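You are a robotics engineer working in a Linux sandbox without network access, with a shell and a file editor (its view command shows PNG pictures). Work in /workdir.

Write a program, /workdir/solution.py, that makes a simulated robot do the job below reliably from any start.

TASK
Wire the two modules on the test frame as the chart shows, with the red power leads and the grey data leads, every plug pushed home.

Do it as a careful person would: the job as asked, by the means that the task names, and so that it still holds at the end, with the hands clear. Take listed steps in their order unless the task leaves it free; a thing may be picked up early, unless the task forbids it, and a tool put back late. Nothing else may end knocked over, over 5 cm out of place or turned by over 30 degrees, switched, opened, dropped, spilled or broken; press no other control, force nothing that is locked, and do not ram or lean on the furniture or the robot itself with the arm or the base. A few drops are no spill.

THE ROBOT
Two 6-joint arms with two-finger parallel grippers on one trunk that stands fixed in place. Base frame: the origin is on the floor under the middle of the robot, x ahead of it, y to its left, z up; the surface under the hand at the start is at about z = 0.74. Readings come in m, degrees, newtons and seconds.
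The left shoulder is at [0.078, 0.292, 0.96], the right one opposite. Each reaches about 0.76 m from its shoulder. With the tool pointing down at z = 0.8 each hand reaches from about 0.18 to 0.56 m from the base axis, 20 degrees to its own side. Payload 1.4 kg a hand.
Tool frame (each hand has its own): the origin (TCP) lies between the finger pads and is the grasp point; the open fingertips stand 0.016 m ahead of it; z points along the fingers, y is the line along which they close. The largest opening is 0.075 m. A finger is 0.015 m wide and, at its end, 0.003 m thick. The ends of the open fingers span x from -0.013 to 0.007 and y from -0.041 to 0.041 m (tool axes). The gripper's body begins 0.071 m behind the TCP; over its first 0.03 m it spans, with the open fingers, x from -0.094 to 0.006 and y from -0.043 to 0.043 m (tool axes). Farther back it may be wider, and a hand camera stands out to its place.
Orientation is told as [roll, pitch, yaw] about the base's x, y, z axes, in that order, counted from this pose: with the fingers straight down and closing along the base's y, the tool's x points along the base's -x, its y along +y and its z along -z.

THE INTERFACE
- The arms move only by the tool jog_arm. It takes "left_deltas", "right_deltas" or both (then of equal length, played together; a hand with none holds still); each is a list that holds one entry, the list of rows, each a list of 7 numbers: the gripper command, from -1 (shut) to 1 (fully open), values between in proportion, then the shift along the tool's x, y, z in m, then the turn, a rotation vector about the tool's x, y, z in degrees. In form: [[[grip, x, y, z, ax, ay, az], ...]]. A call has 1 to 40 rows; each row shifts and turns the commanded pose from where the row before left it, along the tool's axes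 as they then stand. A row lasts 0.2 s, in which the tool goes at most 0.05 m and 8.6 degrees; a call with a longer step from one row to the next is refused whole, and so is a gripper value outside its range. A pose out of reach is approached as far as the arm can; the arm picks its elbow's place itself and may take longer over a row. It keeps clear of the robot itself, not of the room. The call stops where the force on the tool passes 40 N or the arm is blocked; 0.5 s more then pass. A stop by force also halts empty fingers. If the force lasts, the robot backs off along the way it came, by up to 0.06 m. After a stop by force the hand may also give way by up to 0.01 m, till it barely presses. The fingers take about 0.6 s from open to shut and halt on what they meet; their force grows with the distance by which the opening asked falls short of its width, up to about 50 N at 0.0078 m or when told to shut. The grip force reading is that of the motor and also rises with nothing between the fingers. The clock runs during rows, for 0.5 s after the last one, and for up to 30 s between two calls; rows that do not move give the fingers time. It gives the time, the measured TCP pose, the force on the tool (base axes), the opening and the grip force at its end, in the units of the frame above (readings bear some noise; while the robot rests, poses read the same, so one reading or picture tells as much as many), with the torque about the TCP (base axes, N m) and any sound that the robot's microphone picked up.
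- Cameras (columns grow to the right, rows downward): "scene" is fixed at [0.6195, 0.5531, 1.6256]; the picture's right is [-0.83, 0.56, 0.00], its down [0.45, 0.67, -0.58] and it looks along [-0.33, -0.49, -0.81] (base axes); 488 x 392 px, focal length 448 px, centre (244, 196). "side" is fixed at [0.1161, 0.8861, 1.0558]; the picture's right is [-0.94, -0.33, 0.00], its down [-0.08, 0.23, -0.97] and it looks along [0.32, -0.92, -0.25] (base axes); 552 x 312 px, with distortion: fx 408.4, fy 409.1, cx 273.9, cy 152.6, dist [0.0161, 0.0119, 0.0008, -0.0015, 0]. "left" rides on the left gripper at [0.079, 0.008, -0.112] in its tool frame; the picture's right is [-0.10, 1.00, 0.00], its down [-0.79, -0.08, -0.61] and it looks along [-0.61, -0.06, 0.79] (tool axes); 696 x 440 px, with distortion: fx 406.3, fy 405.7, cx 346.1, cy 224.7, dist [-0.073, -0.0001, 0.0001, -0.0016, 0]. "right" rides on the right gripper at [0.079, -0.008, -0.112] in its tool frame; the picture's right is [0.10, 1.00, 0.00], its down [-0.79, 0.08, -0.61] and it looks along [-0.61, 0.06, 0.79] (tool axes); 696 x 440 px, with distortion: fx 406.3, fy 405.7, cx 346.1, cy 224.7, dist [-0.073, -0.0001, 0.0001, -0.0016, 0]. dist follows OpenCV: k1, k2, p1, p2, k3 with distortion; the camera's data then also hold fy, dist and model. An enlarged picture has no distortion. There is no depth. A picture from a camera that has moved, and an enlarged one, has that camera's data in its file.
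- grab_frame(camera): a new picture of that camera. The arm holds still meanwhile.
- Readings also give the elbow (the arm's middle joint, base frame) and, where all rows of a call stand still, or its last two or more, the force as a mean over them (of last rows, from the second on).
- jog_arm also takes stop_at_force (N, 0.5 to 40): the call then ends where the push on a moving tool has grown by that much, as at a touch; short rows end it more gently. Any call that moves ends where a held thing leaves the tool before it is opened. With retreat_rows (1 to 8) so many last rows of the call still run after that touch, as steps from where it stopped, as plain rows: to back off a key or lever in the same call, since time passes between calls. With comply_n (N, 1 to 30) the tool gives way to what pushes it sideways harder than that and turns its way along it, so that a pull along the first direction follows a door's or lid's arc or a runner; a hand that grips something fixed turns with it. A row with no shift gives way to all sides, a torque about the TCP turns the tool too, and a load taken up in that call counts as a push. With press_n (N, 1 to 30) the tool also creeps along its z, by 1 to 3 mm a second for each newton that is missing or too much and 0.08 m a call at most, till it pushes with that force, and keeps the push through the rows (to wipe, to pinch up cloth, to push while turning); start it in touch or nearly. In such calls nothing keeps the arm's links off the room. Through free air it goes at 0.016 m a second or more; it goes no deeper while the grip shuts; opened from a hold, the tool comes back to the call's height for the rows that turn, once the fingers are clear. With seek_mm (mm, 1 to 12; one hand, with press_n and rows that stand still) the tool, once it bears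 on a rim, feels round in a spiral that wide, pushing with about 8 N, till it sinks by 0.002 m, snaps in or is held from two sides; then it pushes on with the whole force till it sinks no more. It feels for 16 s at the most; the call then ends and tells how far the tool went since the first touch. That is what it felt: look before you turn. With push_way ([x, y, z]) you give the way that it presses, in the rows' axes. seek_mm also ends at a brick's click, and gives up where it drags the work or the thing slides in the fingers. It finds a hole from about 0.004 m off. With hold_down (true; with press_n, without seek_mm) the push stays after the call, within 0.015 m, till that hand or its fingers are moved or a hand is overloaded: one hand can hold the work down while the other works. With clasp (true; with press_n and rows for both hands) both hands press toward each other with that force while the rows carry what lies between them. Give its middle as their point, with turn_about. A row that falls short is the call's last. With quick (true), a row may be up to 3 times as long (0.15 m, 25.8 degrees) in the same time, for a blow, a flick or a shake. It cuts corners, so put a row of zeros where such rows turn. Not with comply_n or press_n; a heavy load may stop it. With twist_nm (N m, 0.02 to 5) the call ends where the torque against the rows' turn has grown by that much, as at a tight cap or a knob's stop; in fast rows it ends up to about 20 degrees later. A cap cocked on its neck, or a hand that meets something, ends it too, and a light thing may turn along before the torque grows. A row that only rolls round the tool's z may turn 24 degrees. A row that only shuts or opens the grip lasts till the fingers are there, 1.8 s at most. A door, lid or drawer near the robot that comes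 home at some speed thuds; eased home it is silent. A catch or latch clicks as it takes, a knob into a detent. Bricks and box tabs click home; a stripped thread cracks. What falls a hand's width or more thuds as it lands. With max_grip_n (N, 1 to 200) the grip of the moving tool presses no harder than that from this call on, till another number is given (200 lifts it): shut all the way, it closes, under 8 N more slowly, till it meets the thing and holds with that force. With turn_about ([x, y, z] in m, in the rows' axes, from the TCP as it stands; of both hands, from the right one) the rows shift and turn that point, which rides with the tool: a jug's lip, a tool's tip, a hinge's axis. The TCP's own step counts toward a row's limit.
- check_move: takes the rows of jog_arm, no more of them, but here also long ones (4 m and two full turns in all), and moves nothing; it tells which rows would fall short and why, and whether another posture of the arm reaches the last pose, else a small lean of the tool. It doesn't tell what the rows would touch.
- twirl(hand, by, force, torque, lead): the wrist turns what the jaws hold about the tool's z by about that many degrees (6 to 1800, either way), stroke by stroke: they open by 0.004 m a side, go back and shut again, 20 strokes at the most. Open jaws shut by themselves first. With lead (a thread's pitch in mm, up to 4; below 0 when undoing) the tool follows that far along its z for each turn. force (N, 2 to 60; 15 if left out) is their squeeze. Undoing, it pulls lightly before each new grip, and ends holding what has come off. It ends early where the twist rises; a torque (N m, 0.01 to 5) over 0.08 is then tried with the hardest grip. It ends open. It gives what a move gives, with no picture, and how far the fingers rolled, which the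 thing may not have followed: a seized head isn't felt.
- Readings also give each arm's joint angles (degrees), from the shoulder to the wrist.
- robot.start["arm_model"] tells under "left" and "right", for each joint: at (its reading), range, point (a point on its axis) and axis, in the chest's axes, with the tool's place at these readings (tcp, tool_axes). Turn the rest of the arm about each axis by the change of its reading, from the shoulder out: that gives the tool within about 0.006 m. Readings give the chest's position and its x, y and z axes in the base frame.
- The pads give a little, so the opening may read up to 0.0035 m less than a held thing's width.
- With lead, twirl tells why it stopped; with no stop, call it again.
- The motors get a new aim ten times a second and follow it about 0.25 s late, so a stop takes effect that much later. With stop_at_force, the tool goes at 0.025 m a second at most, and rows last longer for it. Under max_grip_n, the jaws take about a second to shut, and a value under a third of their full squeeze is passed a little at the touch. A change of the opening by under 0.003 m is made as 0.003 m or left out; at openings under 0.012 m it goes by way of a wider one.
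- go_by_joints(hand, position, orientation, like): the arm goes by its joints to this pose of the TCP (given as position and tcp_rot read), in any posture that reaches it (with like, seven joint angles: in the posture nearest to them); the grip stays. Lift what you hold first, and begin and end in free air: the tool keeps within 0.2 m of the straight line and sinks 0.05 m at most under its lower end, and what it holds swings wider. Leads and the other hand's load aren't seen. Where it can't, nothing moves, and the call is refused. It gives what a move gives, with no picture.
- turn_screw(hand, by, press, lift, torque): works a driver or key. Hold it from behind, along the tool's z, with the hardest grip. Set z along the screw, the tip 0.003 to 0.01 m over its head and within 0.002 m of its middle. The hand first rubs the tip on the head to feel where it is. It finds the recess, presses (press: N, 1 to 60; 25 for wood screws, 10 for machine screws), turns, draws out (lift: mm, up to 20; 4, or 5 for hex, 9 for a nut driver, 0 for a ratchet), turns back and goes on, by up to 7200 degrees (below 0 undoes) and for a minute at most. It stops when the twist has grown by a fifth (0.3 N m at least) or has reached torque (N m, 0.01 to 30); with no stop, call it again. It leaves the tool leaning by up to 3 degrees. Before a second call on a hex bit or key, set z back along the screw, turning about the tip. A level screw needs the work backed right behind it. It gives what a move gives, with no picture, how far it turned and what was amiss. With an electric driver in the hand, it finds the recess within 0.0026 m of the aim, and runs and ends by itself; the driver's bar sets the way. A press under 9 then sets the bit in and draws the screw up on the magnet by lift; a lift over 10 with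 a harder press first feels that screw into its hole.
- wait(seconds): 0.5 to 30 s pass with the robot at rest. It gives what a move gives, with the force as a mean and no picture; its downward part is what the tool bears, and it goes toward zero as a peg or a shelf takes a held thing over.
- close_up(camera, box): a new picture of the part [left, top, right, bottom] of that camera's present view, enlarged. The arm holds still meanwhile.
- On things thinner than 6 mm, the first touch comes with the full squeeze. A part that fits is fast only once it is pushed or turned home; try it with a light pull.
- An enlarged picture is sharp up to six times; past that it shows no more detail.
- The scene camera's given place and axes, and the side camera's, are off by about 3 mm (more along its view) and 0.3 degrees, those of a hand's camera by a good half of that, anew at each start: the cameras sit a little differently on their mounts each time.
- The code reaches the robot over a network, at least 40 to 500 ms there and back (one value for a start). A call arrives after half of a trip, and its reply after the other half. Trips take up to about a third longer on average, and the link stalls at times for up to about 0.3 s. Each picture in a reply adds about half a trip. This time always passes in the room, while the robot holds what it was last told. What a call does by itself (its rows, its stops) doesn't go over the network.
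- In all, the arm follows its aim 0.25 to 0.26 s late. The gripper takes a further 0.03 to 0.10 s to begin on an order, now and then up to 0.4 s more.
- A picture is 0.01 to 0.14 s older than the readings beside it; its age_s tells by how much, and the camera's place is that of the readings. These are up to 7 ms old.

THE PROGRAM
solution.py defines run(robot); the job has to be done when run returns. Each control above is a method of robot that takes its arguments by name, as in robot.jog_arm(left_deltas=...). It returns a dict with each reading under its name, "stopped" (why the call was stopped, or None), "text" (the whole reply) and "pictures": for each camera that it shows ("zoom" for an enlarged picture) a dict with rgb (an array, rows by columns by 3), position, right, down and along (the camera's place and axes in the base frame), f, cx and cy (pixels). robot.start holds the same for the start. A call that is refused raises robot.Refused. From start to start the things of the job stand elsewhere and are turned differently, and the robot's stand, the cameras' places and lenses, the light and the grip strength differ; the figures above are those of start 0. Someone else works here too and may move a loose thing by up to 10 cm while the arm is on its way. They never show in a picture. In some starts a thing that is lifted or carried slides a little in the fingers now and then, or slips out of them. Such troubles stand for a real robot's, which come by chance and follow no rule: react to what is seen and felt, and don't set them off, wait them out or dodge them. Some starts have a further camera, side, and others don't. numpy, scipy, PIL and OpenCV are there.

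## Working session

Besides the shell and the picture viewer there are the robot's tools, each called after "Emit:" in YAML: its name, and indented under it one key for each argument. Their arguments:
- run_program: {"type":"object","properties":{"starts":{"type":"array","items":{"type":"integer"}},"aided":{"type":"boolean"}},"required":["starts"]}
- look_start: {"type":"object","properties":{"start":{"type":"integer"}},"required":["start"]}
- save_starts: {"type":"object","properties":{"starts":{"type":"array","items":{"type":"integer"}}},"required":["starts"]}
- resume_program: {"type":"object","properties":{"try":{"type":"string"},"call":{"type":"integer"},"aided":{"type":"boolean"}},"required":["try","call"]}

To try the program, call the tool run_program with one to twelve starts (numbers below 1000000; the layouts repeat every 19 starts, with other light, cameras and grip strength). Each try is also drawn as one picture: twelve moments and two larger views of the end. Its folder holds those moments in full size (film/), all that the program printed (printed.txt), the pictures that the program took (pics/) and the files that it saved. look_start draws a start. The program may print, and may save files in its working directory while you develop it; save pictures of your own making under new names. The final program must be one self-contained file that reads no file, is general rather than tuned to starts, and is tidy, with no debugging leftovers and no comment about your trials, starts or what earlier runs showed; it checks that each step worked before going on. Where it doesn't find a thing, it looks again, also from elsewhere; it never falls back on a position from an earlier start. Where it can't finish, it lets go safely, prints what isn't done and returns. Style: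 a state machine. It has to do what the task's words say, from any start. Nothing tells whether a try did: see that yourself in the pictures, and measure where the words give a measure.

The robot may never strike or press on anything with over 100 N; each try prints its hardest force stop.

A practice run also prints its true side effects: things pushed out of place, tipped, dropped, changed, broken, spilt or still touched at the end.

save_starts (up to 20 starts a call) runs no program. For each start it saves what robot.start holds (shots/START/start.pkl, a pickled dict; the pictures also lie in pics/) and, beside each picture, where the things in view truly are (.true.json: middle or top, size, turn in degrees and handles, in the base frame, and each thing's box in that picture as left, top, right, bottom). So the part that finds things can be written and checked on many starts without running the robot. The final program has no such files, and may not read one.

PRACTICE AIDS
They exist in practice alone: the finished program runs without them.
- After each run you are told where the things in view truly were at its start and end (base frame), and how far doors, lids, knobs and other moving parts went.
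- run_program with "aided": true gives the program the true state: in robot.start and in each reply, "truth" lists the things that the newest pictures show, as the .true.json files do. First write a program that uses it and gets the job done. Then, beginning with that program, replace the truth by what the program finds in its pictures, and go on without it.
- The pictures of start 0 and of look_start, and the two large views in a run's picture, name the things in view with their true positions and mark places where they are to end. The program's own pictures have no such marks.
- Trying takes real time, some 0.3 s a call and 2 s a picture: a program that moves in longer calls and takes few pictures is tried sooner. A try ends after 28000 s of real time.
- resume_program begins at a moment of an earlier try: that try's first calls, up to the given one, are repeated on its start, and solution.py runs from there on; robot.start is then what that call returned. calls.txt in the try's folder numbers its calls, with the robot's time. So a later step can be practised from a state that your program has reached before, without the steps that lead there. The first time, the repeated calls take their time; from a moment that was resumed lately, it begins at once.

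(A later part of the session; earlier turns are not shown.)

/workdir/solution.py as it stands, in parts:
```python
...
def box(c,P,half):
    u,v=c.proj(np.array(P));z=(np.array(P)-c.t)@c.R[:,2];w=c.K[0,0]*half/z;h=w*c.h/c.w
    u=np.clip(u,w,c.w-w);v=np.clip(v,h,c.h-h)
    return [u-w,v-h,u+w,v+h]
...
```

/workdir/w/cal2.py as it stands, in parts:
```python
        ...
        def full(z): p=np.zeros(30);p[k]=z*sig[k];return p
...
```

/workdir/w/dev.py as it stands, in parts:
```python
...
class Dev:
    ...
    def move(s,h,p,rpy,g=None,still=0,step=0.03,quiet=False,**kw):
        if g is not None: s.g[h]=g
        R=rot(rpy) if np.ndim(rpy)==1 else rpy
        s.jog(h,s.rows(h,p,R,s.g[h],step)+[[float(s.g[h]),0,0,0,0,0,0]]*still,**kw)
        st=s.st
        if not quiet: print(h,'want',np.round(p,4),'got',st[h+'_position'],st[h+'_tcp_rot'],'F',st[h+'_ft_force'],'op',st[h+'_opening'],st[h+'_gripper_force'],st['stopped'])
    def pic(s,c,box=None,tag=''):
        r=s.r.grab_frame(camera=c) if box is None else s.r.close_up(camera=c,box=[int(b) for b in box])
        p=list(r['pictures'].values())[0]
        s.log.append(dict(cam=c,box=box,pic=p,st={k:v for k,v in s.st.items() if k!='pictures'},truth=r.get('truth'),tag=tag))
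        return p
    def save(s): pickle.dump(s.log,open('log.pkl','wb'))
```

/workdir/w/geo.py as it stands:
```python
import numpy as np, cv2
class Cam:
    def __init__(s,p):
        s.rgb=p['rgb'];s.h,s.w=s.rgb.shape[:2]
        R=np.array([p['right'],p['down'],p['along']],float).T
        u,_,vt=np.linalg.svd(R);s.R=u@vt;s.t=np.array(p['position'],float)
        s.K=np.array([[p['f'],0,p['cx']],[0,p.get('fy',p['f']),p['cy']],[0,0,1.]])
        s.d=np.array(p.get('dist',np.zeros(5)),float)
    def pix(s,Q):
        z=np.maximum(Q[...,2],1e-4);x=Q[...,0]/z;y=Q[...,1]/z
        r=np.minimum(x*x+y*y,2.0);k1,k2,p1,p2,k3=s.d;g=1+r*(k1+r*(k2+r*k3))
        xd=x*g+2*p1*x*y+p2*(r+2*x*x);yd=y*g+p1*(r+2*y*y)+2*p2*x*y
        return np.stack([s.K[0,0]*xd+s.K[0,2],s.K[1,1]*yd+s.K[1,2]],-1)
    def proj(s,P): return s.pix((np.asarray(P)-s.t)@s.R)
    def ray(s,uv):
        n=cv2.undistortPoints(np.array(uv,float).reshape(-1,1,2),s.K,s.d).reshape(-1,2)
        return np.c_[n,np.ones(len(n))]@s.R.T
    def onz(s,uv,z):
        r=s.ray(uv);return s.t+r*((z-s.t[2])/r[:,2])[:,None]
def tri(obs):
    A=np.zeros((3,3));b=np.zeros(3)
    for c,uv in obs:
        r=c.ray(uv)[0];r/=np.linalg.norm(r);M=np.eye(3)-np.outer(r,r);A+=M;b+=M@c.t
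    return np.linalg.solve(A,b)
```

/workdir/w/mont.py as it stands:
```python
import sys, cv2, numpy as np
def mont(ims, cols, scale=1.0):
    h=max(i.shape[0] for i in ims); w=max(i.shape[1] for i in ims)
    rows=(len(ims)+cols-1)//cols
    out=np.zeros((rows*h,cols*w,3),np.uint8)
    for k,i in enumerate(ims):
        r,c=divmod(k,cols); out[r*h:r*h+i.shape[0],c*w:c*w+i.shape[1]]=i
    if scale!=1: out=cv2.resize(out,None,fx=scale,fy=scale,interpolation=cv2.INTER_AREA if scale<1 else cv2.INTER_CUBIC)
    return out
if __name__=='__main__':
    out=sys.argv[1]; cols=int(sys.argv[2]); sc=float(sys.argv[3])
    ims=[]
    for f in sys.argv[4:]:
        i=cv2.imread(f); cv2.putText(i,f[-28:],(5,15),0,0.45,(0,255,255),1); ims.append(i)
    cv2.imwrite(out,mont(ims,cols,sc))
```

```bash
mkdir -p /workdir/src; cd /workdir/src; cat > 10_base.py <<'E'
import itertools

import cv2
import numpy as np
from scipy.spatial.transform import Rotation

MM = 1e-3
DEG = np.pi / 180
X, Y, Z = np.eye(3)
TABLE_Z = 0.74
HANDS = ("left", "right")
SIDE = {"left": 1, "right": -1}


# ---------------------------------------------------------------- poses (4 x 4 matrices)

def skew(v):
    return np.array([[0, -v[2], v[1]], [v[2], 0, -v[0]], [-v[1], v[0], 0]])


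def turn(vector):
    """Rotation matrix of a rotation vector."""
    angle = np.linalg.norm(vector)
    if angle < 1e-12:
        return np.eye(3)
    k = skew(vector / angle)
    return np.eye(3) + np.sin(angle) * k + (1 - np.cos(angle)) * k @ k


def pose(rotation=np.eye(3), place=(0, 0, 0)):
    result = np.eye(4)
    result[:3, :3], result[:3, 3] = rotation, place
    return result


def shift(x, y, z):
    return pose(place=(x, y, z))


def inverse(t):
    return pose(t[:3, :3].T, -t[:3, :3].T @ t[:3, 3])


def apply(t, points):
    return np.asarray(points) @ t[:3, :3].T + t[:3, 3]


def from_step(step):
    """Pose of a step: a rotation vector, then a shift."""
    return pose(turn(step[:3]), step[3:])


def step_between(a, b):
    """The step from pose a to pose b, in a's axes."""
    t = inverse(a) @ b
    return np.r_[Rotation.from_matrix(t[:3, :3]).as_rotvec(), t[:3, 3]]


def gap(a, b):
    """Distance and angle between two poses."""
    step = step_between(a, b)
    return np.linalg.norm(step[3:]), np.linalg.norm(step[:3])


def adjoint(t):
    """Carries small steps from the axes of t to those that t is given in."""
    r = t[:3, :3]
    return np.block([[r, np.zeros((3, 3))], [skew(t[:3, 3]) @ r, r]])


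def between(a, b, part):
    return a @ from_step(step_between(a, b) * part)


def spread(degrees, millimetres):
    """Covariance of a step with these standard deviations."""
    return np.diag(np.r_[np.ones(3) * degrees * DEG, np.ones(3) * millimetres * MM] ** 2)


def unit(vectors):
    return vectors / (np.linalg.norm(vectors, axis=-1, keepdims=True) + 1e-12)


def tool_axes(roll, pitch, yaw):
    return Rotation.from_euler("xyz", [roll, pitch, yaw], degrees=True).as_matrix() @ np.diag([-1.0, 1, -1])


E
cat > 20_shapes.py <<'E'
# ---------------------------------------------------------------- the things' shapes (mm)

# The test frame's axes: origin on the table under the middle of the near row of sockets,
# x towards the modules, y to the left.
BOXES = {  # x from, x to, y from, y to, top
    "supply": (-40, 22, -5, 155, 40),
    "sender": (-40, 22, -152.5, -37.5, 34),
    "blue": (60, 122, 7, 157, 36),
    "green": (60, 122, -157, -7, 36),
}
PLATE = (-57, 205, -168, 168, 6)
PANELS = (122, 198, -157, 157, 20)
SOCKETS = {  # kind, place
    "A": ("power", (0, 123, 40)),
    "B": ("power", (0, 75, 40)),
    "C": ("power", (0, 27, 40)),
    "X": ("data", (0, -69, 34)),
    "Y": ("data", (0, -121, 34)),
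    "blue IN": ("data", (100, 130, 36)),
    "blue 5 V": ("power", (100, 82, 36)),
    "blue OUT": ("data", (100, 34, 36)),
    "green IN": ("data", (100, -34, 36)),
    "green 5 V": ("power", (100, -82, 36)),
    "green OUT": ("data", (100, -130, 36)),
}
# A plug's axes: origin in the middle of its body, y across its width, z along its nose.
BODY = {"power": np.array([6.5, 10, 12]), "data": np.array([6.5, 13, 12])}  # half sizes
NOSE = {"power": np.array([3.3, 7, 4]), "data": np.array([2.9, 10, 4])}
NOSE_MIDDLE = np.array([0, 0, 16])
BODY_ROUNDING = 1.4


def edge_points(start, end, outward, contrast, weight, spacing):
    """Points along an edge. Columns: place (m), direction, outward normal, contrast, weight.

    The contrast is 1 where the outer side is brighter, -1 where it is darker, 0 if unknown.
    """
    start, end = np.array(start, float), np.array(end, float)
    count = max(2, round(np.linalg.norm(end - start) / spacing))
    places = start + np.outer((np.arange(count) + 0.5) / count, end - start)
    return np.c_[places * MM, np.tile([*unit(end - start), *outward, contrast, weight], (count, 1))]


def rectangle_points(x0, x1, y0, y1, z, contrast, weight, corner, spacing):
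    sides = [((x0, y0 + corner), (x0, y1 - corner), -X), ((x1, y0 + corner), (x1, y1 - corner), X),
             ((x0 + corner, y0), (x1 - corner, y0), -Y), ((x0 + corner, y1), (x1 - corner, y1), Y)]
    return np.vstack([edge_points((*a, z), (*b, z), out, contrast, weight, spacing) for a, b, out in sides])


def frame_outline():
    parts = []
    for kind, (x, y, z) in SOCKETS.values():
        if kind == "power":
            parts.append(rectangle_points(x - 9.05, x + 9.05, y - 12.05, y + 12.05, z, -1, 1, 2, 4))
            parts.append(rectangle_points(x - 3.7, x + 3.7, y - 7.6, y + 7.6, z, 1, 0.3, 1, 4))
        else:
            parts.append(rectangle_points(x - 9, x + 9, y - 15, y + 15, z, 1 if x == 0 else 0, 1, 2, 4))
            parts.append(rectangle_points(x - 3.2, x + 3.2, y - 10.3, y + 10.3, z, 1, 0.3, 1, 4))
    for x0, x1, y0, y1, z in BOXES.values():
        parts.append(rectangle_points(x0, x1 - 0.6, y0 + 0.3, y1 - 0.3, z, 0, 0.15, 4, 9))
    plate = rectangle_points(*PLATE, 1, 0.15, 4, 9)
    return np.vstack(parts + [plate[plate[:, 0] < 0.1]])


FRAME_OUTLINE = frame_outline()


def finger_outline(opening):
    """Edges of both finger tips as the hand's camera sees them, in the tool's axes."""
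    corners = [((-14, 0, 5.5), (-5, 0, 15.5), (0, -1, 0)), ((-3, 0, 16), (4, 0, 16), (0, -1, 0)),
               ((5, 0.6, 16), (5, 2.6, 16), (0, 0, 1)), ((5, 4.0, 14), (5, 10, -9), (0, 1, 0)),
               ((5, 11.5, -13), (5, 17, -25), (0, 1, 0))]
    parts = []
    for side in (-1, 1):
        for a, b, outward in corners:
            ends = [(np.array(p) + (0, opening / 2 / MM, 0)) * (1, side, 1) for p in (a, b)]
            parts.append(edge_points(*ends, np.array(outward) * (1, side, 1), 1, 1, 1.5))
    return np.vstack(parts)


def hits_box(eye, points, low, high):
    """For each point, whether the line of sight through it crosses the box."""
    sight = points - eye
    sight[np.abs(sight) < 1e-9] = 1e-9
    a, b = (low - eye) / sight, (high - eye) / sight
    return np.minimum(a, b).max(-1) < np.maximum(a, b).min(-1)


def box_edges(middle, half, rounding, spacing):
    """Points on a rounded box's twelve edges, with their directions and their two faces' normals."""
    rows, inner = [], half - rounding
    for axis, u, v in itertools.product(range(3), (-1, 1), (-1, 1)):
        along, first, second = np.eye(3)[axis], u * np.eye(3)[axis - 1], v * np.eye(3)[axis - 2]
        count = max(2, round(2 * inner[axis] / spacing))
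        for s in ((np.arange(count) + 0.5) / count * 2 - 1) * (inner[axis] - 0.4):
            rows.append([middle + s * along + (first + second) * inner, along, first, second])
    return np.array(rows)


PLUG_EDGES = {kind: (box_edges(np.zeros(3), BODY[kind], BODY_ROUNDING, 1.3),
                     box_edges(NOSE_MIDDLE, NOSE[kind], 0.6, 1.3)) for kind in BODY}


def plug_outline(kind, eye, contrast):
    """The plug's silhouette as seen from a point given in its own axes."""
    eye = eye / MM
    solids = [(np.zeros(3), BODY[kind], BODY_ROUNDING), (NOSE_MIDDLE, NOSE[kind], 0.6)]
    parts = []
    for i, edges in enumerate(PLUG_EDGES[kind]):
        places, along, first, second = edges.transpose(1, 0, 2)
        outward = unit(np.cross(places - eye, along))
        outward *= np.sign((outward * (first + second)).sum(1))[:, None]
        seen = ((outward * first).sum(1) >= 0) & ((outward * second).sum(1) >= 0)
        places = places + outward * solids[i][2]
        middle, half, _ = solids[1 - i]
        seen &= ~hits_box(eye, places, middle - half - 0.3, middle + half + 0.3)
        seen &= ~hits_box(eye, places, np.array([-4, -4.5, -22]), np.array([4, 4.5, -12]))
        parts.append(np.c_[places * MM, along, outward, np.tile([contrast, 1], (len(places), 1))][seen])
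    return np.vstack(parts)


E
cat > 30_view.py <<'E'
# ---------------------------------------------------------------- pictures and edge fitting

def given_camera_pose(picture):
    u, _, vt = np.linalg.svd(np.array([picture["right"], picture["down"], picture["along"]], float).T)
    return pose(u @ vt, picture["position"])


def sample(image, pixels):
    """Interpolates an image at an array of pixel places."""
    grid = (pixels - 0.5).astype(np.float32).reshape(len(pixels), -1, 2)
    values = cv2.remap(image, grid[..., 0], grid[..., 1], cv2.INTER_LINEAR, borderMode=cv2.BORDER_REPLICATE)
    return values.reshape(pixels.shape[:-1] + image.shape[2:])


class View:
    """A picture with its lens and the best known pose of its camera."""

    def __init__(self, picture, camera_pose=None):
        self.rgb = np.asarray(picture["rgb"], np.float32)
        self.height, self.width = self.rgb.shape[:2]
        self.pose = given_camera_pose(picture) if camera_pose is None else camera_pose
        self.focal = np.array([picture["f"], picture.get("fy", picture["f"])], float)
        self.centre = np.array([picture["cx"], picture["cy"]], float)
        self.distortion = np.array(picture.get("dist", np.zeros(5)), float)
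        self.blocked = np.zeros((self.height, self.width), np.float32)

    @property
    def eye(self):
        return self.pose[:3, 3]

    def depth(self, points):
        return (np.asarray(points) - self.eye) @ self.pose[:3, 2]

    def project(self, points):
        local = (np.asarray(points) - self.eye) @ self.pose[:3, :3]
        flat = local[..., :2] / np.maximum(local[..., 2:], 1e-3)
        if self.distortion.any():
            k1, k2, p1, p2, k3 = self.distortion
            x, y = flat[..., 0], flat[..., 1]
            r = np.minimum(x * x + y * y, 2.0)
            gain = 1 + r * (k1 + r * (k2 + r * k3))
            flat = np.stack([x * gain + 2 * p1 * x * y + p2 * (r + 2 * x * x),
                             y * gain + 2 * p2 * x * y + p1 * (r + 2 * y * y)], -1)
        return flat * self.focal + self.centre

    def rays(self, pixels):
        lens = np.array([[self.focal[0], 0, self.centre[0]], [0, self.focal[1], self.centre[1]], [0, 0, 1]])
        flat = cv2.undistortPoints(np.array(pixels, float).reshape(-1, 1, 2), lens, self.distortion)[:, 0]
        return unit(np.c_[flat, np.ones(len(flat))] @ self.pose[:3, :3].T)

    def shows(self, points, margin=2):
        """Which points lie in the picture and clear of what is known to block it."""
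        pixels = self.project(points)
        inside = (pixels > margin).all(-1) & (pixels < (self.width - margin, self.height - margin)).all(-1)
        return inside & (self.depth(points) > 0.03) & (sample(self.blocked, pixels) < 0.5)

    def block(self, points, margin=0):
        """Marks the convex hull of these points as not to be looked at."""
        hull = cv2.convexHull(np.clip(self.project(points), -9000, 9000).astype(np.int32))
        cv2.fillConvexPoly(self.blocked, hull, 1.0)
        if margin:
            cv2.polylines(self.blocked, [hull], True, 1.0, int(2 * margin))

    def outline_in_picture(self, outline, where):
        """The outline's shown points, their pixels, and their normals and tangents (per mm) there."""
        outline = outline[self.shows(apply(where, outline[:, :3]))]
        pixels = self.project(apply(where, outline[:, :3]))
        tangents = self.project(apply(where, outline[:, :3] + outline[:, 3:6] * MM)) - pixels
        outward = self.project(apply(where, outline[:, :3] + outline[:, 6:9] * MM)) - pixels
        normals = unit(tangents[:, ::-1] * (-1, 1))
        return outline, pixels, normals * np.sign((normals * outward).sum(1))[:, None], tangents

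    def find_edges(self, pixels, normals, tangents, contrast, reach):
        """Offset along each normal to the likeliest edge within reach, and whether there is one."""
        offsets = np.arange(-reach - 1.5, reach + 1.51, 0.5)
        sideways = np.linspace(-0.8, 0.8, 7)
        grid = (pixels[:, None, None] + offsets[:, None, None] * normals[:, None, None]
                + sideways[:, None] * tangents[:, None, None])
        profile = sample(self.rgb, grid).mean(2)
        profile = (profile[:, :-2] + profile[:, 1:-1] + profile[:, 2:]) / 3
        slope, offsets = profile[:, 4:] - profile[:, :-4], offsets[3:-3]
        strength = np.linalg.norm(slope, axis=2) * (contrast[:, None] * slope.sum(2) >= 0)
        peak = (strength[:, 1:-1] >= strength[:, :-2]) & (strength[:, 1:-1] > strength[:, 2:])
        score = peak * np.sqrt(strength[:, 1:-1]) * np.exp(-(offsets[1:-1] / reach) ** 2)
        rows, best = np.arange(len(pixels)), score.argmax(1) + 1
        before, top, after = (strength[rows, best + k] for k in (-1, 0, 1))
        fine = 0.25 * (before - after) / np.minimum(before - 2 * top + after, -1e-6)
        found = (score.max(1) > 0) & (top > 2.5 + 0.03 * profile[rows, best + 2].mean(1))
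        return offsets[best] + np.clip(fine, -0.5, 0.5), found


class Fit:
    """The pose at which an outline lies best on a view's edges, given a start and its covariance.

    outline(eye) gives the edge points for an eye in the thing's axes. information and pull
    describe what the picture alone says about a step from that pose; support is the share
    of the shown edge that was found, and amount its weight.
    """

    def __init__(self, view, outline, start, covariance, reaches, expected=None, noise=1.0):
        expected = start if expected is None else expected
        prior = np.linalg.inv(covariance)
        self.pose, self.information, self.pull = start, np.zeros((6, 6)), np.zeros(6)
        self.support = self.amount = 0.0
        for reach in reaches:
            points = outline(apply(inverse(self.pose), view.eye))
            if view.shows(apply(self.pose, points[:, :3])).sum() < 8:
                self.support = self.amount = 0.0
                return
            points, pixels, normals, tangents = view.outline_in_picture(points, self.pose)
            offsets, found = view.find_edges(pixels, normals, tangents, points[:, 9], reach)
            targets = pixels + offsets[:, None] * normals
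            places, width = points[:, :3], max(0.7, reach / 3)
            for _ in range(3):
                pixels = view.project(apply(self.pose, places))
                errors = ((targets - pixels) * normals).sum(1)
                slopes = np.stack([((view.project(apply(self.pose, places + 1e-5 * axis)) - pixels)
                                    * normals).sum(1) / 1e-5 for axis in np.eye(3)], 1)
                jacobian = np.c_[np.cross(places, slopes), slopes]
                weights = found * points[:, 10] / (1 + (errors / width) ** 2) ** 2 / noise ** 2
                self.information = jacobian.T @ (jacobian * weights[:, None])
                self.pull = jacobian.T @ (weights * errors)
                step = np.linalg.solve(self.information + prior,
                                       self.pull + prior @ step_between(self.pose, expected))
                self.pose = self.pose @ from_step(step)
                self.pull = self.pull - self.information @ step
            self.points, self.agrees = points, found & (np.abs(errors) < 1.3 * width)
            self.amount = (self.agrees * points[:, 10]).sum()
            self.support = self.amount / points[:, 10].sum()
        self.covariance = np.linalg.inv(self.information + prior)


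def best_slide(view, outline, candidates, reach, blur, count=1):
    """Slides the outline, at each candidate pose, over the picture; gives the best (score, pose) pairs."""
    level = cv2.GaussianBlur(np.log(view.rgb.mean(2) + 12), (0, 0), blur)
    slope = np.dstack([cv2.Sobel(level, -1, 1, 0), cv2.Sobel(level, -1, 0, 1)]) * blur / 3.2
    margin = int(reach) + 2
    slope = np.pad(slope * (1 - view.blocked[..., None]), ((margin, margin), (margin, margin), (0, 0)))
    stride = max(1, int(blur * 1.3))
    line = np.arange(-(int(reach) // stride), int(reach) // stride + 1) * stride
    slides = np.stack(np.meshgrid(line, line), -1).reshape(-1, 2)
    results = []
    for where in candidates:
        points = outline(apply(inverse(where), view.eye))
        points = points[points[:, 10] > 0.2]
        if view.shows(apply(where, points[:, :3])).sum() < 8:
            continue
        points, pixels, normals, _ = view.outline_in_picture(points, where)
        thin = slice(None, None, 1 + len(points) // 200)
        points, pixels, normals = points[thin], pixels[thin], normals[thin].astype(np.float32)
        at = pixels.astype(int) + margin + slides[:, None]
        across = (slope[at[..., 1], at[..., 0]] * normals).sum(2)
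        across = np.where(points[:, 9] == 0, np.abs(across) / 2, across * points[:, 9])
        scores = np.clip(across, -0.3, 0.3).mean(1)
        best = scores.argmax()
        swing = turn(np.cross(*view.rays([pixels.mean(0), pixels.mean(0) + slides[best]])))
        results.append((scores[best], pose(swing, view.eye - swing @ view.eye) @ where))
    return sorted(results, key=lambda result: -result[0])[:count]


E
cat > 40_arm.py <<'E'
# ---------------------------------------------------------------- the arms

def box_corners(x0, x1, y0, y1, z0, z1):
    return np.array(list(itertools.product((x0, x1), (y0, y1), (z0, z1))), float) * MM


def gripper_hulls(opening):
    """Convex parts of the fingers and the palm, in the tool's axes."""
    levels = [(16, -5, 5, 3.5), (-10, -26, 6, 10.5), (-45, -55, 7, 27), (-72, -94, 7, 42)]
    hulls = [box_corners(-94, 8, -85, 85, -95, -68)]
    for side, pair in itertools.product((-1, 1), zip(levels, levels[1:])):
        hulls.append(np.array([(x * MM, side * (opening / 2 + out * MM), z * MM) for z, back, front, thick in pair
                               for x in (back, front) for out in (0, thick)]))
    return hulls


class Arm:
    """An arm's kinematics, and the errors of its readings as learnt from pictures of the test frame.

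    The errors are: joint offsets (6), sag of the joints under the hand's weight (6), a step
    of the arm's base (6) and a step of the hand (6).
    """

    JOINTS = [0, 1, 3, 4, 5, 6]
    ERROR_SPREAD = np.r_[np.array([2, 2, 2, 4, 3, 3]) * DEG, np.array([0.01, 3, 3, 12, 3, 3]) * DEG,
                         np.full(3, 0.7 * DEG), np.full(3, 12 * MM), np.full(3, 0.25 * DEG), np.full(3, 4 * MM)]
    UNEXPLAINED = spread(0.12, 0.35)

    def __init__(self, hand, start):
        model = start["arm_model"][hand]
        chest = pose(np.array(start["chest axes"], float).T, start["chest position"])
        self.hand, self.grip = hand, 1.0
        self.rest = np.array(model["at"])[self.JOINTS] * DEG
        self.limits = np.array(model["range"])[self.JOINTS] * DEG
        self.pivots = apply(chest, np.array(model["point"])[self.JOINTS])
        self.axes = unit(np.array(model["axis"], float)[self.JOINTS]) @ chest[:3, :3].T
        self.update(start)
        self.rest_pose = self.reading
        self.given_mount = inverse(self.reading) @ given_camera_pose(start["pictures"][hand])
        self.mount = self.given_mount
        self.errors, self.covariance = np.zeros(24), np.diag(self.ERROR_SPREAD ** 2)
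        self.sightings = []

    def update(self, reply):
        name = self.hand
        self.reading = pose(tool_axes(*reply[name + "_tcp_rot"]), reply[name + "_position"])
        self.joints = np.array(reply[name + "_joint angles"])[self.JOINTS] * DEG
        self.opening = reply[name + "_opening"]
        self.force = np.array(reply[name + "_ft_force"])

    def chain(self, joints):
        """The tool's pose as it would read at these joint angles, and the joints' pivots and axes."""
        rotation, offset, pivots, axes = np.eye(3), np.zeros(3), [], []
        for pivot, axis, angle in zip(self.pivots, self.axes, joints - self.rest):
            pivots.append(rotation @ pivot + offset)
            axes.append(rotation @ axis)
            swing = turn(axes[-1] * angle)
            rotation, offset = swing @ rotation, swing @ (offset - pivots[-1]) + pivots[-1]
        return pose(rotation, offset) @ self.rest_pose, np.array(pivots), np.array(axes)

    def camera_at(self, joints, reading):
        """The camera's true pose at a reading, and how a step of it (base axes) depends on the errors."""
        plain, pivots, axes = self.chain(joints)
        weights = [(apply(plain, (-0.045, 0, -0.11)), 1.0, 6), (pivots[3], 0.7, 3), (pivots[2], 0.8, 2)]
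        torques = sum(mass * (np.cross(at - pivots, -Z) * axes).sum(1) * (np.arange(6) < carriers)
                      for at, mass, carriers in weights)
        torques[1:3] -= (0.6, 0.35)
        bent, pivots, axes = self.chain(joints + self.errors[:6] + self.errors[6:12] * torques)
        hand = from_step(self.errors[12:18]) @ bent @ inverse(plain) @ reading @ from_step(self.errors[18:])
        by_joint = np.c_[axes, np.cross(pivots, axes)].T
        return hand @ self.given_mount, np.hstack([by_joint, by_joint * torques, np.eye(6), adjoint(hand)])

    def tool_at(self, joints, reading):
        return self.camera_at(joints, reading)[0] @ inverse(self.mount)

    @property
    def tool(self):
        return self.tool_at(self.joints, self.reading)

    @property
    def camera(self):
        return self.camera_at(self.joints, self.reading)[0]

    def doubt(self, thing):
        """Covariance of a fixed thing's pose, in its own axes, as this arm's camera would see it."""
        camera, jacobian = self.camera_at(self.joints, self.reading)
        jacobian, own = adjoint(inverse(thing)) @ jacobian, adjoint(inverse(thing) @ camera)
        return jacobian @ self.covariance @ jacobian.T + 4 * own @ self.UNEXPLAINED @ own.T

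    def learn(self, view, fit, frame):
        """Refits the errors with one more sighting of the test frame."""
        seen = inverse(view.pose) @ fit.pose
        own = adjoint(inverse(seen))
        soften = np.linalg.inv(np.eye(6) + fit.information @ own @ self.UNEXPLAINED @ own.T)
        self.sightings.append((self.joints, self.reading, seen, soften @ fit.information, soften @ fit.pull))
        for _ in range(3 if len(self.sightings) < 6 else 1):
            information, pull = np.diag(self.ERROR_SPREAD ** -2), -self.errors / self.ERROR_SPREAD ** 2
            for joints, reading, seen, weight, offset in self.sightings:
                camera, jacobian = self.camera_at(joints, reading)
                jacobian = adjoint(inverse(frame)) @ jacobian
                information += jacobian.T @ weight @ jacobian
                pull += jacobian.T @ (weight @ step_between(camera @ seen, frame) - offset)
            self.covariance = np.linalg.inv(information)
            self.errors = self.errors + self.covariance @ pull

    def solve(self, reading, joints):
        """Joint angles for a reading, and their least margin to a limit (negative: out of reach)."""
        for _ in range(30):
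            now, pivots, axes = self.chain(joints)
            step = step_between(now, reading)
            error = np.r_[0.2 * now[:3, :3] @ step[:3], now[:3, :3] @ step[3:]]
            if np.linalg.norm(error) < 2e-4:
                return joints, np.minimum(joints - self.limits[:, 0], self.limits[:, 1] - joints).min()
            jacobian = np.c_[0.2 * axes, np.cross(axes, now[:3, 3] - pivots)].T
            change = np.linalg.solve(jacobian.T @ jacobian + 2e-5 * np.eye(6), jacobian.T @ error)
            joints = joints + change * min(1, 0.4 / np.abs(change).max())
        return joints, -1.0

    def aim(self, tool, joints=None):
        """The reading, joint angles and joint margin at which the tool truly has this pose."""
        joints, reading = self.rest if joints is None else joints, tool
        for _ in range(3):
            reading = reading @ inverse(self.tool_at(joints, reading)) @ tool
            joints, margin = self.solve(reading, joints)
        return reading, joints, margin


E
cat > /workdir/w/build.sh <<'E'
#!/bin/bash
# build.sh [experiment.py] : concatenates the sources (plus an experiment) into solution.py
cd /workdir; cat src/[0-9]*.py > w/lib.py; cat w/lib.py $@ > solution.py; python3 -m pyflakes solution.py 2>/dev/null; python3 -c "import ast;ast.parse(open('/workdir/solution.py').read())"
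E
chmod +x /workdir/w/build.sh; /workdir/w/build.sh; cd /workdir/w; cat > t4.py <<'E'
from lib import *
import pickle
from mont import mont
np.set_printoptions(precision=1,suppress=True,linewidth=200)
def dots(v,f,sc=1.4):
    im=np.clip(v.rgb[:,:,::-1]*sc,0,255).astype(np.uint8).copy()
    if f.amount:
      for p,a in zip(v.project(apply(f.pose,f.points[:,:3])),f.agrees): cv2.circle(im,tuple(map(int,(p-.5)*8)),8,(0,255,0) if a else (0,0,255),-1,cv2.LINE_AA,3)
    return im
if __name__=='__main__':
  ims=[];R=[];res={}
  for s in range(19):
    st=pickle.load(open(f'../shots/{s}/start.pkl','rb'))
    for h in HANDS:
        a=Arm(h,st);v=View(st['pictures'][h]);ol=lambda e:finger_outline(.075)
        T=best_slide(v,ol,[a.reading@shift(-.6*d,0,.8*d) for d in(-.004,0,.004)],22,1.2)[0][1]
        T=pose(a.reading[:3,:3],T[:3,3])
        f=Fit(v,ol,T,spread(.15,3),(5,3,2.5),a.reading);d=step_between(a.reading,f.pose)
        if f.support>.5:
            R.append(d[3:]*1e3)
            pts,px,n,tg=v.outline_in_picture(finger_outline(.075),f.pose);off,fo=v.find_edges(px,n,tg,pts[:,9],4)
            res.setdefault(h,[]).append(np.where(fo,off,np.nan))
        print(s,h[0],d[3:]*1e3,round(f.support,2),end='; ')
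        ims.append(dots(v,f)[120:300,170:530])
  print();print(np.mean(R,0),np.std(R,0))
  for h in res: print(np.nanmedian(res[h],0))
  cv2.imwrite('b.png',mont(ims[:12],4))
E
python3 t4.py
```

```text
0 l [ 1.3 -0.5 -1.6] 0.66; 0 r [ 1.3 -4.2 -2.9] 0.73; 1 l [-3.8  2.3 -0.1] 0.7; 1 r [-2.1  0.5 -0.8] 0.68; 2 l [-1.  -2.  -0.7] 0.71; 2 r [-0.1  1.7 -0.6] 0.73; 3 l [-2.2 -1.5 -3. ] 0.65; 3 r [-5.7 -0.3  0.5] 0.41; 4 l [-3.4  1.1  1.2] 0.65; 4 r [-5.5 -0.4 -2.2] 0.61; 5 l [-1.7  0.3 -0. ] 0.72; 5 r [-5.1 -1.  -0.7] 0.63; 6 l [-0.7  0.9 -1.9] 0.5; 6 r [ 0.3  0.4 -1. ] 0.54; 7 l [-3.3 -1.  -0.2] 0.79; 7 r [-3.6 -1.4  0.6] 0.45; 8 l [-2.3  1.2 -0.5] 0.62; 8 r [-4.7  1.3  0.3] 0.61; 9 l [-5.   0.1  1.8] 0.63; 9 r [-4.4  2.4 -0.4] 0.52; 10 l [-4.3 -1.2  0.3] 0.77; 10 r [ 2.3  1.6 -4.5] 0.66; 11 l [ 1.5  1.4 -2.7] 0.62; 11 r [-4.1 -3.  -0.9] 0.6; 12 l [-1.8  0.1 -3.4] 0.43; 12 r [-4.2  3.  -1. ] 0.71; 13 l [-0.8  1.8 -2.3] 0.65; 13 r [-1.4  4.5 -2.5] 0.54; 14 l [ 1.2  1.6 -3.5] 0.78; 14 r [-1.   4.9 -0.2] 0.72; 15 l [-3.  -0.6 -4.2] 0.76; 15 r [-1.1  1.4  0.5] 0.62; 16 l [-0.7  0.1 -0.9] 0.76; 16 r [-4.3 -1.7 -4.1] 0.72; 17 l [-6.1  0.9  0.1] 0.55; 17 r [-1.6 -1.3 -3.8] 0.57; 18 l [-1.4 -0.3  0.5] 0.66; 18 r [-1.9 -0.8  2.9] 0.4; 
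[-2.1  0.4 -1.2] [2.2 1.9 1.6]
[ 0.3  0.2  0.2  0.1  0.2  0.2  0.3 -0.1 -0.2  0.4  0.3  0.4  0.3  0.3  0.1 -0.   0.9  0.8  0.9  0.7  1.8  1.3  1.4  1.2  1.   0.8  0.5  0.  -0.2 -0.2 -0.3 -0.1  0.5  0.5  0.4  0.   0.1  0.2  0.
 -0.1 -0.  -0.4 -0.4 -0.4 -0.4 -0.4 -0.4 -0.3 -0.3 -0.3  0.3  0.3  0.4  0.4  0.4  1.2 -2.1  2.6  2.5  2.1  1.9  1.6  1.4  1.1  0.9  0.6  0.3 -0.  -0.3 -0.6 -0.8 -0.7 -0.4  0.1  0.1 -0.  -0.1 -0.3
 -0.4 -0.5 -0.6 -0.7]
[-0.4 -0.4 -0.4 -0.4 -0.3 -0.4 -0.3 -0.3 -0.3  0.2  0.4  0.4  0.4  0.3 -0.8  nan  2.6  2.4  2.1  1.9  1.5  1.3  1.   0.8  0.6  0.2 -0.1 -0.4 -0.7 -0.8 -0.7 -0.3  0.2  0.1  0.  -0.1 -0.2 -0.4 -0.5
 -0.6 -0.7  0.   0.1  0.8  0.2 -0.  -0.2  0.1  0.2  0.3  0.5  0.4  0.5  0.4  0.5 -0.2  0.5  2.2  2.3  2.   1.7  1.3  1.4  1.1  1.4  1.   0.5  0.4  0.2 -0.3 -0.2 -0.4 -0.1  0.5  0.5  0.3  0.3  0.1
  0.3  0.1 -0.1 -0.2]/workdir/w/t4.py:26: RuntimeWarning: All-NaN slice encountered
  for h in res: print(np.nanmedian(res[h],0))
```

View /workdir/w/b.png

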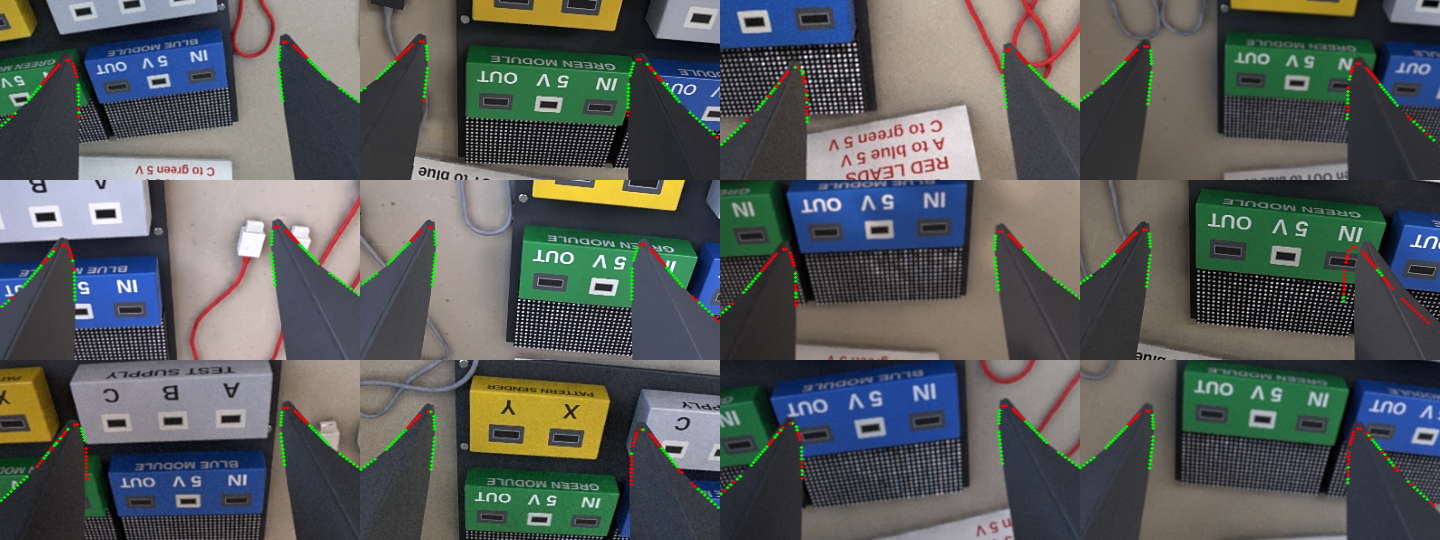

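```bash
cd /workdir; cat > solution.py <<'E'
import sys; sys.path.insert(0,'/workdir/w')
from dev import *
def run(robot):
    d=Dev(robot)
    def mv(*a,**k): d.move(*a,quiet=True,still=1,step=.045,**k)
    mv('right',[.28,-.33,1.0],[0,0,0]);mv('left',[.28,.33,1.0],[0,0,0])
    for c in('scene','side'): d.pic(c,tag='fixed')
    for h,s in (('left',1),('right',-1)):
        d.pic(h,[174,110,522,330],tag='fing')
        mv(h,[.24,.33*s,1.0],[0,12,0],g=-1);d.pic(h,tag='over')
        mv(h,[.33,.33*s,1.0],[0,-5,0]);d.pic(h,tag='over')
        mv(h,[.3,.1*s,.98],[0,3,0]);d.pic(h,tag='frame')
        mv(h,[.28,.33*s,1.0],[0,0,0])
    d.save()
E
```

```text
(no output)
```

Emit:
run_program:
  starts: [1,3,5,7,13,14,15,16]

```text
start 1: the program ran to its end; ended at 21 s after 20 calls; force stops 0; side effects: none; picture: runs/005_start1/film.png
truly, at the start (base frame, m): red power lead middle [0.401, 0.383, 0.744]; power plug middle [0.306, 0.449, 0.746], turned -116.0 degrees; power plug middle [0.288, 0.411, 0.746], turned -113.0 degrees; red power lead middle [0.427, 0.318, 0.744]; power plug middle [0.315, 0.286, 0.746], turned -66.0 degrees; power plug middle [0.334, 0.25, 0.746], turned -62.0 degrees; grey data lead middle [0.308, -0.136, 0.745]; data plug middle [0.212, -0.069, 0.746], turned -95.0 degrees; data plug middle [0.208, -0.111, 0.746], turned -95.0 degrees; grey data lead middle [0.311, -0.211, 0.743]; data plug middle [0.215, -0.254, 0.746], turned -55.0 degrees; wiring chart middle [0.66, 0.105, 0.873], turned -79.0 degrees; relay middle [0.305, 0.545, 0.752], turned -89.0 degrees; hub board middle [0.385, 0.625, 0.75], turned -87.0 degrees; power supply middle [0.475, 0.625, 0.755], turned -87.0 degrees
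truly, at the end (base frame, m): red power lead middle [0.401, 0.383, 0.744]; power plug middle [0.306, 0.449, 0.746], turned -116.0 degrees; power plug middle [0.288, 0.411, 0.746], turned -113.0 degrees; red power lead middle [0.427, 0.318, 0.744]; power plug middle [0.315, 0.286, 0.746], turned -66.0 degrees; power plug middle [0.334, 0.25, 0.746], turned -62.0 degrees; grey data lead middle [0.308, -0.136, 0.745]; data plug middle [0.212, -0.069, 0.746], turned -95.0 degrees; data plug middle [0.208, -0.111, 0.746], turned -95.0 degrees; grey data lead middle [0.311, -0.211, 0.743]; data plug middle [0.192, -0.219, 0.746], turned -55.0 degrees; data plug middle [0.215, -0.254, 0.746], turned -55.0 degrees; relay middle [0.305, 0.545, 0.752], turned -89.0 degrees; hub board middle [0.385, 0.625, 0.75], turned -87.0 degrees; power supply middle [0.475, 0.625, 0.755], turned -87.0 degrees

start 3: the program ran to its end; ended at 19 s after 20 calls; force stops 0; side effects: none; picture: runs/005_start3/film.png
truly, at the start (base frame, m): red power lead middle [0.33, 0.305, 0.743]; power plug middle [0.219, 0.343, 0.746], turned -102.0 degrees; power plug middle [0.215, 0.301, 0.746], turned -97.0 degrees; red power lead middle [0.293, 0.18, 0.743]; power plug middle [0.18, 0.186, 0.746], turned -84.0 degrees; power plug middle [0.18, 0.141, 0.746], turned -74.0 degrees; grey data lead middle [0.453, -0.263, 0.743]; data plug middle [0.338, -0.245, 0.746], turned -89.0 degrees; data plug middle [0.339, -0.287, 0.746], turned -89.0 degrees; grey data lead middle [0.48, -0.396, 0.743]; data plug middle [0.364, -0.398, 0.746], turned -79.0 degrees; data plug middle [0.373, -0.439, 0.746], turned -79.0 degrees; wiring chart middle [0.692, -0.092, 0.873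], turned -98.0 degrees
truly, at the end (base frame, m): red power lead middle [0.33, 0.305, 0.743]; power plug middle [0.219, 0.343, 0.746], turned -102.0 degrees; power plug middle [0.215, 0.301, 0.746], turned -97.0 degrees; red power lead middle [0.293, 0.18, 0.743]; power plug middle [0.18, 0.186, 0.746], turned -84.0 degrees; power plug middle [0.18, 0.141, 0.746], turned -74.0 degrees; grey data lead middle [0.453, -0.263, 0.743]; data plug middle [0.338, -0.245, 0.746], turned -89.0 degrees; data plug middle [0.339, -0.287, 0.746], turned -89.0 degrees; grey data lead middle [0.48, -0.396, 0.743]; data plug middle [0.364, -0.398, 0.746], turned -79.0 degrees; data plug middle [0.373, -0.439, 0.746], turned -79.0 degrees; relay middle [0.305, 0.495, 0.752], turned -89.0 degrees; fuse middle [0.225, 0.545, 0.752], turned -87.0 degrees; receiver card middle [0.305, 0.57, 0.749], turned -94.0 degrees; hub board middle [0.385, 0.575, 0.75], turned -87.0 degrees

start 5: the program ran to its end; ended at 19 s after 20 calls; force stops 0; side effects: none; picture: runs/005_start5/film.png
truly, at the start (base frame, m): red power lead middle [0.446, 0.267, 0.743]; power plug middle [0.36, 0.345, 0.746], turned -122.0 degrees; power plug middle [0.338, 0.309, 0.746], turned -122.0 degrees; red power lead middle [0.323, 0.195, 0.743]; power plug middle [0.209, 0.216, 0.746], turned -90.0 degrees; power plug middle [0.209, 0.174, 0.746], turned -90.0 degrees; grey data lead middle [0.325, -0.25, 0.743]; data plug middle [0.214, -0.214, 0.746], turned -98.0 degrees; data plug middle [0.209, -0.256, 0.746], turned -98.0 degrees; grey data lead middle [0.311, -0.401, 0.743]; data plug middle [0.211, -0.343, 0.746], turned -109.0 degrees; data plug middle [0.197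, -0.383, 0.746], turned -109.0 degrees; wiring chart middle [0.684, 0.106, 0.873], turned -80.0 degrees; relay middle [0.305, 0.495, 0.752], turned -89.0 degrees
truly, at the end (base frame, m): red power lead middle [0.446, 0.267, 0.743]; power plug middle [0.36, 0.345, 0.746], turned -122.0 degrees; power plug middle [0.338, 0.309, 0.746], turned -122.0 degrees; red power lead middle [0.323, 0.195, 0.743]; power plug middle [0.209, 0.216, 0.746], turned -90.0 degrees; power plug middle [0.209, 0.174, 0.746], turned -90.0 degrees; grey data lead middle [0.325, -0.25, 0.743]; data plug middle [0.214, -0.214, 0.746], turned -98.0 degrees; data plug middle [0.209, -0.256, 0.746], turned -98.0 degrees; grey data lead middle [0.311, -0.401, 0.743]; data plug middle [0.211, -0.343, 0.746], turned -109.0 degrees; data plug middle [0.197, -0.383, 0.746], turned -109.0 degrees; relay middle [0.305, 0.495, 0.752], turned -89.0 degrees; hub board middle [0.385, 0.575, 0.75], turned -87.0 degrees; power supply middle [0.475, 0.575, 0.755], turned -87.0 degrees

start 7: the program ran to its end; ended at 20 s after 20 calls; force stops 0; side effects: none; picture: runs/005_start7/film.png
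truly, at the start (base frame, m): red power lead middle [0.422, 0.229, 0.743]; power plug middle [0.321, 0.285, 0.746], turned -109.0 degrees; power plug middle [0.307, 0.246, 0.746], turned -109.0 degrees; red power lead middle [0.345, 0.158, 0.743]; power plug middle [0.229, 0.152, 0.746], turned -77.0 degrees; power plug middle [0.239, 0.111, 0.746], turned -77.0 degrees; grey data lead middle [0.392, -0.334, 0.743]; data plug middle [0.277, -0.325, 0.746], turned -84.0 degrees; data plug middle [0.281, -0.366, 0.746], turned -84.0 degrees; grey data lead middle [0.299, -0.431, 0.743]; data plug middle [0.196, -0.377, 0.746], turned -107.0 degrees; data plug middle [0.184, -0.417, 0.746], turned -107.0 degrees; wiring chart middle [0.665, -0.112, 0.873], turned -87.0 degrees; relay middle [0.305, 0.395, 0.752], turned -89.0 degrees
truly, at the end (base frame, m): red power lead middle [0.422, 0.229, 0.743]; power plug middle [0.321, 0.285, 0.746], turned -109.0 degrees; power plug middle [0.307, 0.246, 0.746], turned -109.0 degrees; red power lead middle [0.345, 0.158, 0.743]; power plug middle [0.229, 0.152, 0.746], turned -77.0 degrees; power plug middle [0.239, 0.111, 0.746], turned -77.0 degrees; grey data lead middle [0.392, -0.334, 0.743]; data plug middle [0.277, -0.325, 0.746], turned -84.0 degrees; data plug middle [0.281, -0.366, 0.746], turned -84.0 degrees; grey data lead middle [0.299, -0.431, 0.743]; data plug middle [0.196, -0.377, 0.746], turned -107.0 degrees; data plug middle [0.184, -0.417, 0.746], turned -107.0 degrees; relay middle [0.305, 0.395, 0.752], turned -89.0 degrees; fuse middle [0.225, 0.445, 0.752], turned -87.0 degrees; receiver card middle [0.305, 0.47, 0.749], turned -94.0 degrees; fuse middle [0.225, 0.5, 0.752], turned -91.0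 degrees

start 13: the program ran to its end; ended at 21 s after 20 calls; force stops 0; side effects: none; picture: runs/005_start13/film.png
truly, at the start (base frame, m): red power lead middle [0.51, 0.302, 0.743]; power plug middle [0.431, 0.388, 0.746], turned -127.0 degrees; power plug middle [0.406, 0.354, 0.746], turned -127.0 degrees; red power lead middle [0.404, 0.216, 0.743]; power plug middle [0.288, 0.221, 0.746], turned -82.0 degrees; power plug middle [0.294, 0.18, 0.746], turned -82.0 degrees; grey data lead middle [0.61, -0.258, 0.746]; data plug middle [0.502, -0.219, 0.747], turned -96.0 degrees; data plug middle [0.492, -0.266, 0.747], turned -99.0 degrees; grey data lead middle [0.59, -0.276, 0.744]; data plug middle [0.48, -0.316, 0.746], turned -58.0 degrees; data plug middle [0.503, -0.351, 0.746], turned -61.0 degrees; relay middle [0.405, 0.495, 0.752], turned -89.0 degrees
truly, at the end (base frame, m): red power lead middle [0.51, 0.302, 0.743]; power plug middle [0.431, 0.388, 0.746], turned -127.0 degrees; power plug middle [0.406, 0.354, 0.746], turned -127.0 degrees; red power lead middle [0.404, 0.216, 0.743]; power plug middle [0.288, 0.221, 0.746], turned -82.0 degrees; power plug middle [0.294, 0.18, 0.746], turned -82.0 degrees; grey data lead middle [0.61, -0.258, 0.746]; data plug middle [0.502, -0.219, 0.747], turned -96.0 degrees; data plug middle [0.492, -0.266, 0.747], turned -99.0 degrees; grey data lead middle [0.59, -0.276, 0.744]; data plug middle [0.48, -0.316, 0.746], turned -58.0 degrees; data plug middle [0.503, -0.351, 0.746], turned -61.0 degrees; relay middle [0.405, 0.495, 0.752], turned -89.0 degrees; fuse middle [0.325, 0.545, 0.752], turned -87.0 degrees; fuse middle [0.325, 0.6, 0.752], turned -91.0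 degrees; receiver card middle [0.405, 0.57, 0.749], turned -94.0 degrees

start 14: the program ran to its end; ended at 22 s after 20 calls; force stops 0; side effects: none; picture: runs/005_start14/film.png
truly, at the start (base frame, m): red power lead middle [0.532, 0.244, 0.743]; power plug middle [0.445, 0.32, 0.746], turned -121.0 degrees; power plug middle [0.424, 0.284, 0.746], turned -121.0 degrees; red power lead middle [0.353, 0.147, 0.76]; power plug middle [0.256, 0.205, 0.746], turned -101.0 degrees; power plug middle [0.248, 0.163, 0.746], turned -101.0 degrees; grey data lead middle [0.375, -0.26, 0.743]; data plug middle [0.279, -0.195, 0.746], turned -114.0 degrees; data plug middle [0.262, -0.233, 0.746], turned -114.0 degrees; grey data lead middle [0.402, -0.42, 0.743]; data plug middle [0.301, -0.362, 0.746], turned -110.0 degrees; data plug middle [0.287, -0.402, 0.746], turned -110.0 degrees; wiring chart middle [0.717, 0.061, 0.873], turned -92.0 degrees
truly, at the end (base frame, m): red power lead middle [0.532, 0.244, 0.743]; power plug middle [0.445, 0.32, 0.746], turned -121.0 degrees; power plug middle [0.424, 0.284, 0.746], turned -121.0 degrees; red power lead middle [0.353, 0.147, 0.76]; power plug middle [0.256, 0.205, 0.746], turned -101.0 degrees; power plug middle [0.248, 0.163, 0.746], turned -101.0 degrees; grey data lead middle [0.375, -0.26, 0.743]; data plug middle [0.279, -0.195, 0.746], turned -114.0 degrees; data plug middle [0.262, -0.233, 0.746], turned -114.0 degrees; grey data lead middle [0.402, -0.42, 0.743]; data plug middle [0.301, -0.362, 0.746], turned -110.0 degrees; data plug middle [0.287, -0.402, 0.746], turned -110.0 degrees; power supply middle [0.525, 0.575, 0.755], turned -87.0 degrees

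start 15: the program ran to its end; ended at 21 s after 20 calls; force stops 0; side effects: none; picture: runs/005_start15/film.png
truly, at the start (base frame, m): red power lead middle [0.381, 0.318, 0.743]; power plug middle [0.298, 0.273, 0.746], turned -82.0 degrees; power plug middle [0.303, 0.231, 0.746], turned -82.0 degrees; red power lead middle [0.497, 0.245, 0.743]; power plug middle [0.397, 0.297, 0.746], turned -115.0 degrees; power plug middle [0.38, 0.259, 0.746], turned -115.0 degrees; grey data lead middle [0.398, -0.142, 0.744]; data plug middle [0.292, -0.103, 0.746], turned -60.0 degrees; data plug middle [0.313, -0.14, 0.746], turned -60.0 degrees; grey data lead middle [0.515, -0.253, 0.743]; data plug middle [0.4, -0.268, 0.746], turned -72.0 degrees; data plug middle [0.413, -0.308, 0.746], turned -72.0 degrees; relay middle [0.405, 0.545, 0.752], turned -89.0 degrees; fuse middle [0.325, 0.595, 0.752], turned -87.0 degrees; receiver card middle [0.405, 0.62, 0.749], turned -94.0 degrees; hub board middle [0.485, 0.625, 0.75], turned -87.0 degrees
truly, at the end (base frame, m): red power lead middle [0.381, 0.318, 0.743]; power plug middle [0.298, 0.273, 0.746], turned -82.0 degrees; power plug middle [0.303, 0.231, 0.746], turned -82.0 degrees; red power lead middle [0.497, 0.245, 0.743]; power plug middle [0.397, 0.297, 0.746], turned -115.0 degrees; power plug middle [0.38, 0.259, 0.746], turned -115.0 degrees; grey data lead middle [0.398, -0.142, 0.744]; data plug middle [0.292, -0.103, 0.746], turned -60.0 degrees; data plug middle [0.313, -0.14, 0.746], turned -60.0 degrees; grey data lead middle [0.515, -0.253, 0.743]; data plug middle [0.4, -0.268, 0.746], turned -72.0 degrees; data plug middle [0.413, -0.308, 0.746], turned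 -72.0 degrees; fuse middle [0.325, 0.65, 0.752], turned -91.0 degrees; hub board middle [0.485, 0.625, 0.75], turned -87.0 degrees

start 16: the program ran to its end; ended at 18 s after 20 calls; force stops 0; side effects: none; picture: runs/005_start16/film.png
truly, at the start (base frame, m): red power lead middle [0.36, 0.154, 0.743]; power plug middle [0.262, 0.217, 0.746], turned -113.0 degrees; power plug middle [0.246, 0.178, 0.746], turned -113.0 degrees; red power lead middle [0.341, 0.09, 0.745]; power plug middle [0.24, 0.049, 0.746], turned -69.0 degrees; power plug middle [0.255, 0.01, 0.746], turned -69.0 degrees; grey data lead middle [0.383, -0.34, 0.743]; data plug middle [0.271, -0.31, 0.746], turned -95.0 degrees; data plug middle [0.268, -0.352, 0.746], turned -95.0 degrees; grey data lead middle [0.431, -0.473, 0.743]; data plug middle [0.317, -0.452, 0.746], turned -90.0 degrees; data plug middle [0.317, -0.494, 0.746], turned -90.0 degrees; relay middle [0.355, 0.395, 0.752], turned -89.0 degrees; wiring chart middle [0.695, 0.027, 0.873], turned -83.0 degrees
truly, at the end (base frame, m): red power lead middle [0.36, 0.154, 0.743]; power plug middle [0.262, 0.217, 0.746], turned -113.0 degrees; power plug middle [0.246, 0.178, 0.746], turned -113.0 degrees; red power lead middle [0.341, 0.09, 0.745]; power plug middle [0.24, 0.049, 0.746], turned -69.0 degrees; power plug middle [0.255, 0.01, 0.746], turned -69.0 degrees; grey data lead middle [0.383, -0.34, 0.743]; data plug middle [0.271, -0.31, 0.746], turned -95.0 degrees; data plug middle [0.268, -0.352, 0.746], turned -95.0 degrees; grey data lead middle [0.431, -0.473, 0.743]; data plug middle [0.317, -0.452, 0.746], turned -90.0 degrees; data plug middle [0.317, -0.494, 0.746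], turned -90.0 degrees; relay middle [0.355, 0.395, 0.752], turned -89.0 degrees; hub board middle [0.435, 0.475, 0.75], turned -87.0 degrees; power supply middle [0.525, 0.475, 0.755], turned -87.0 degrees
```

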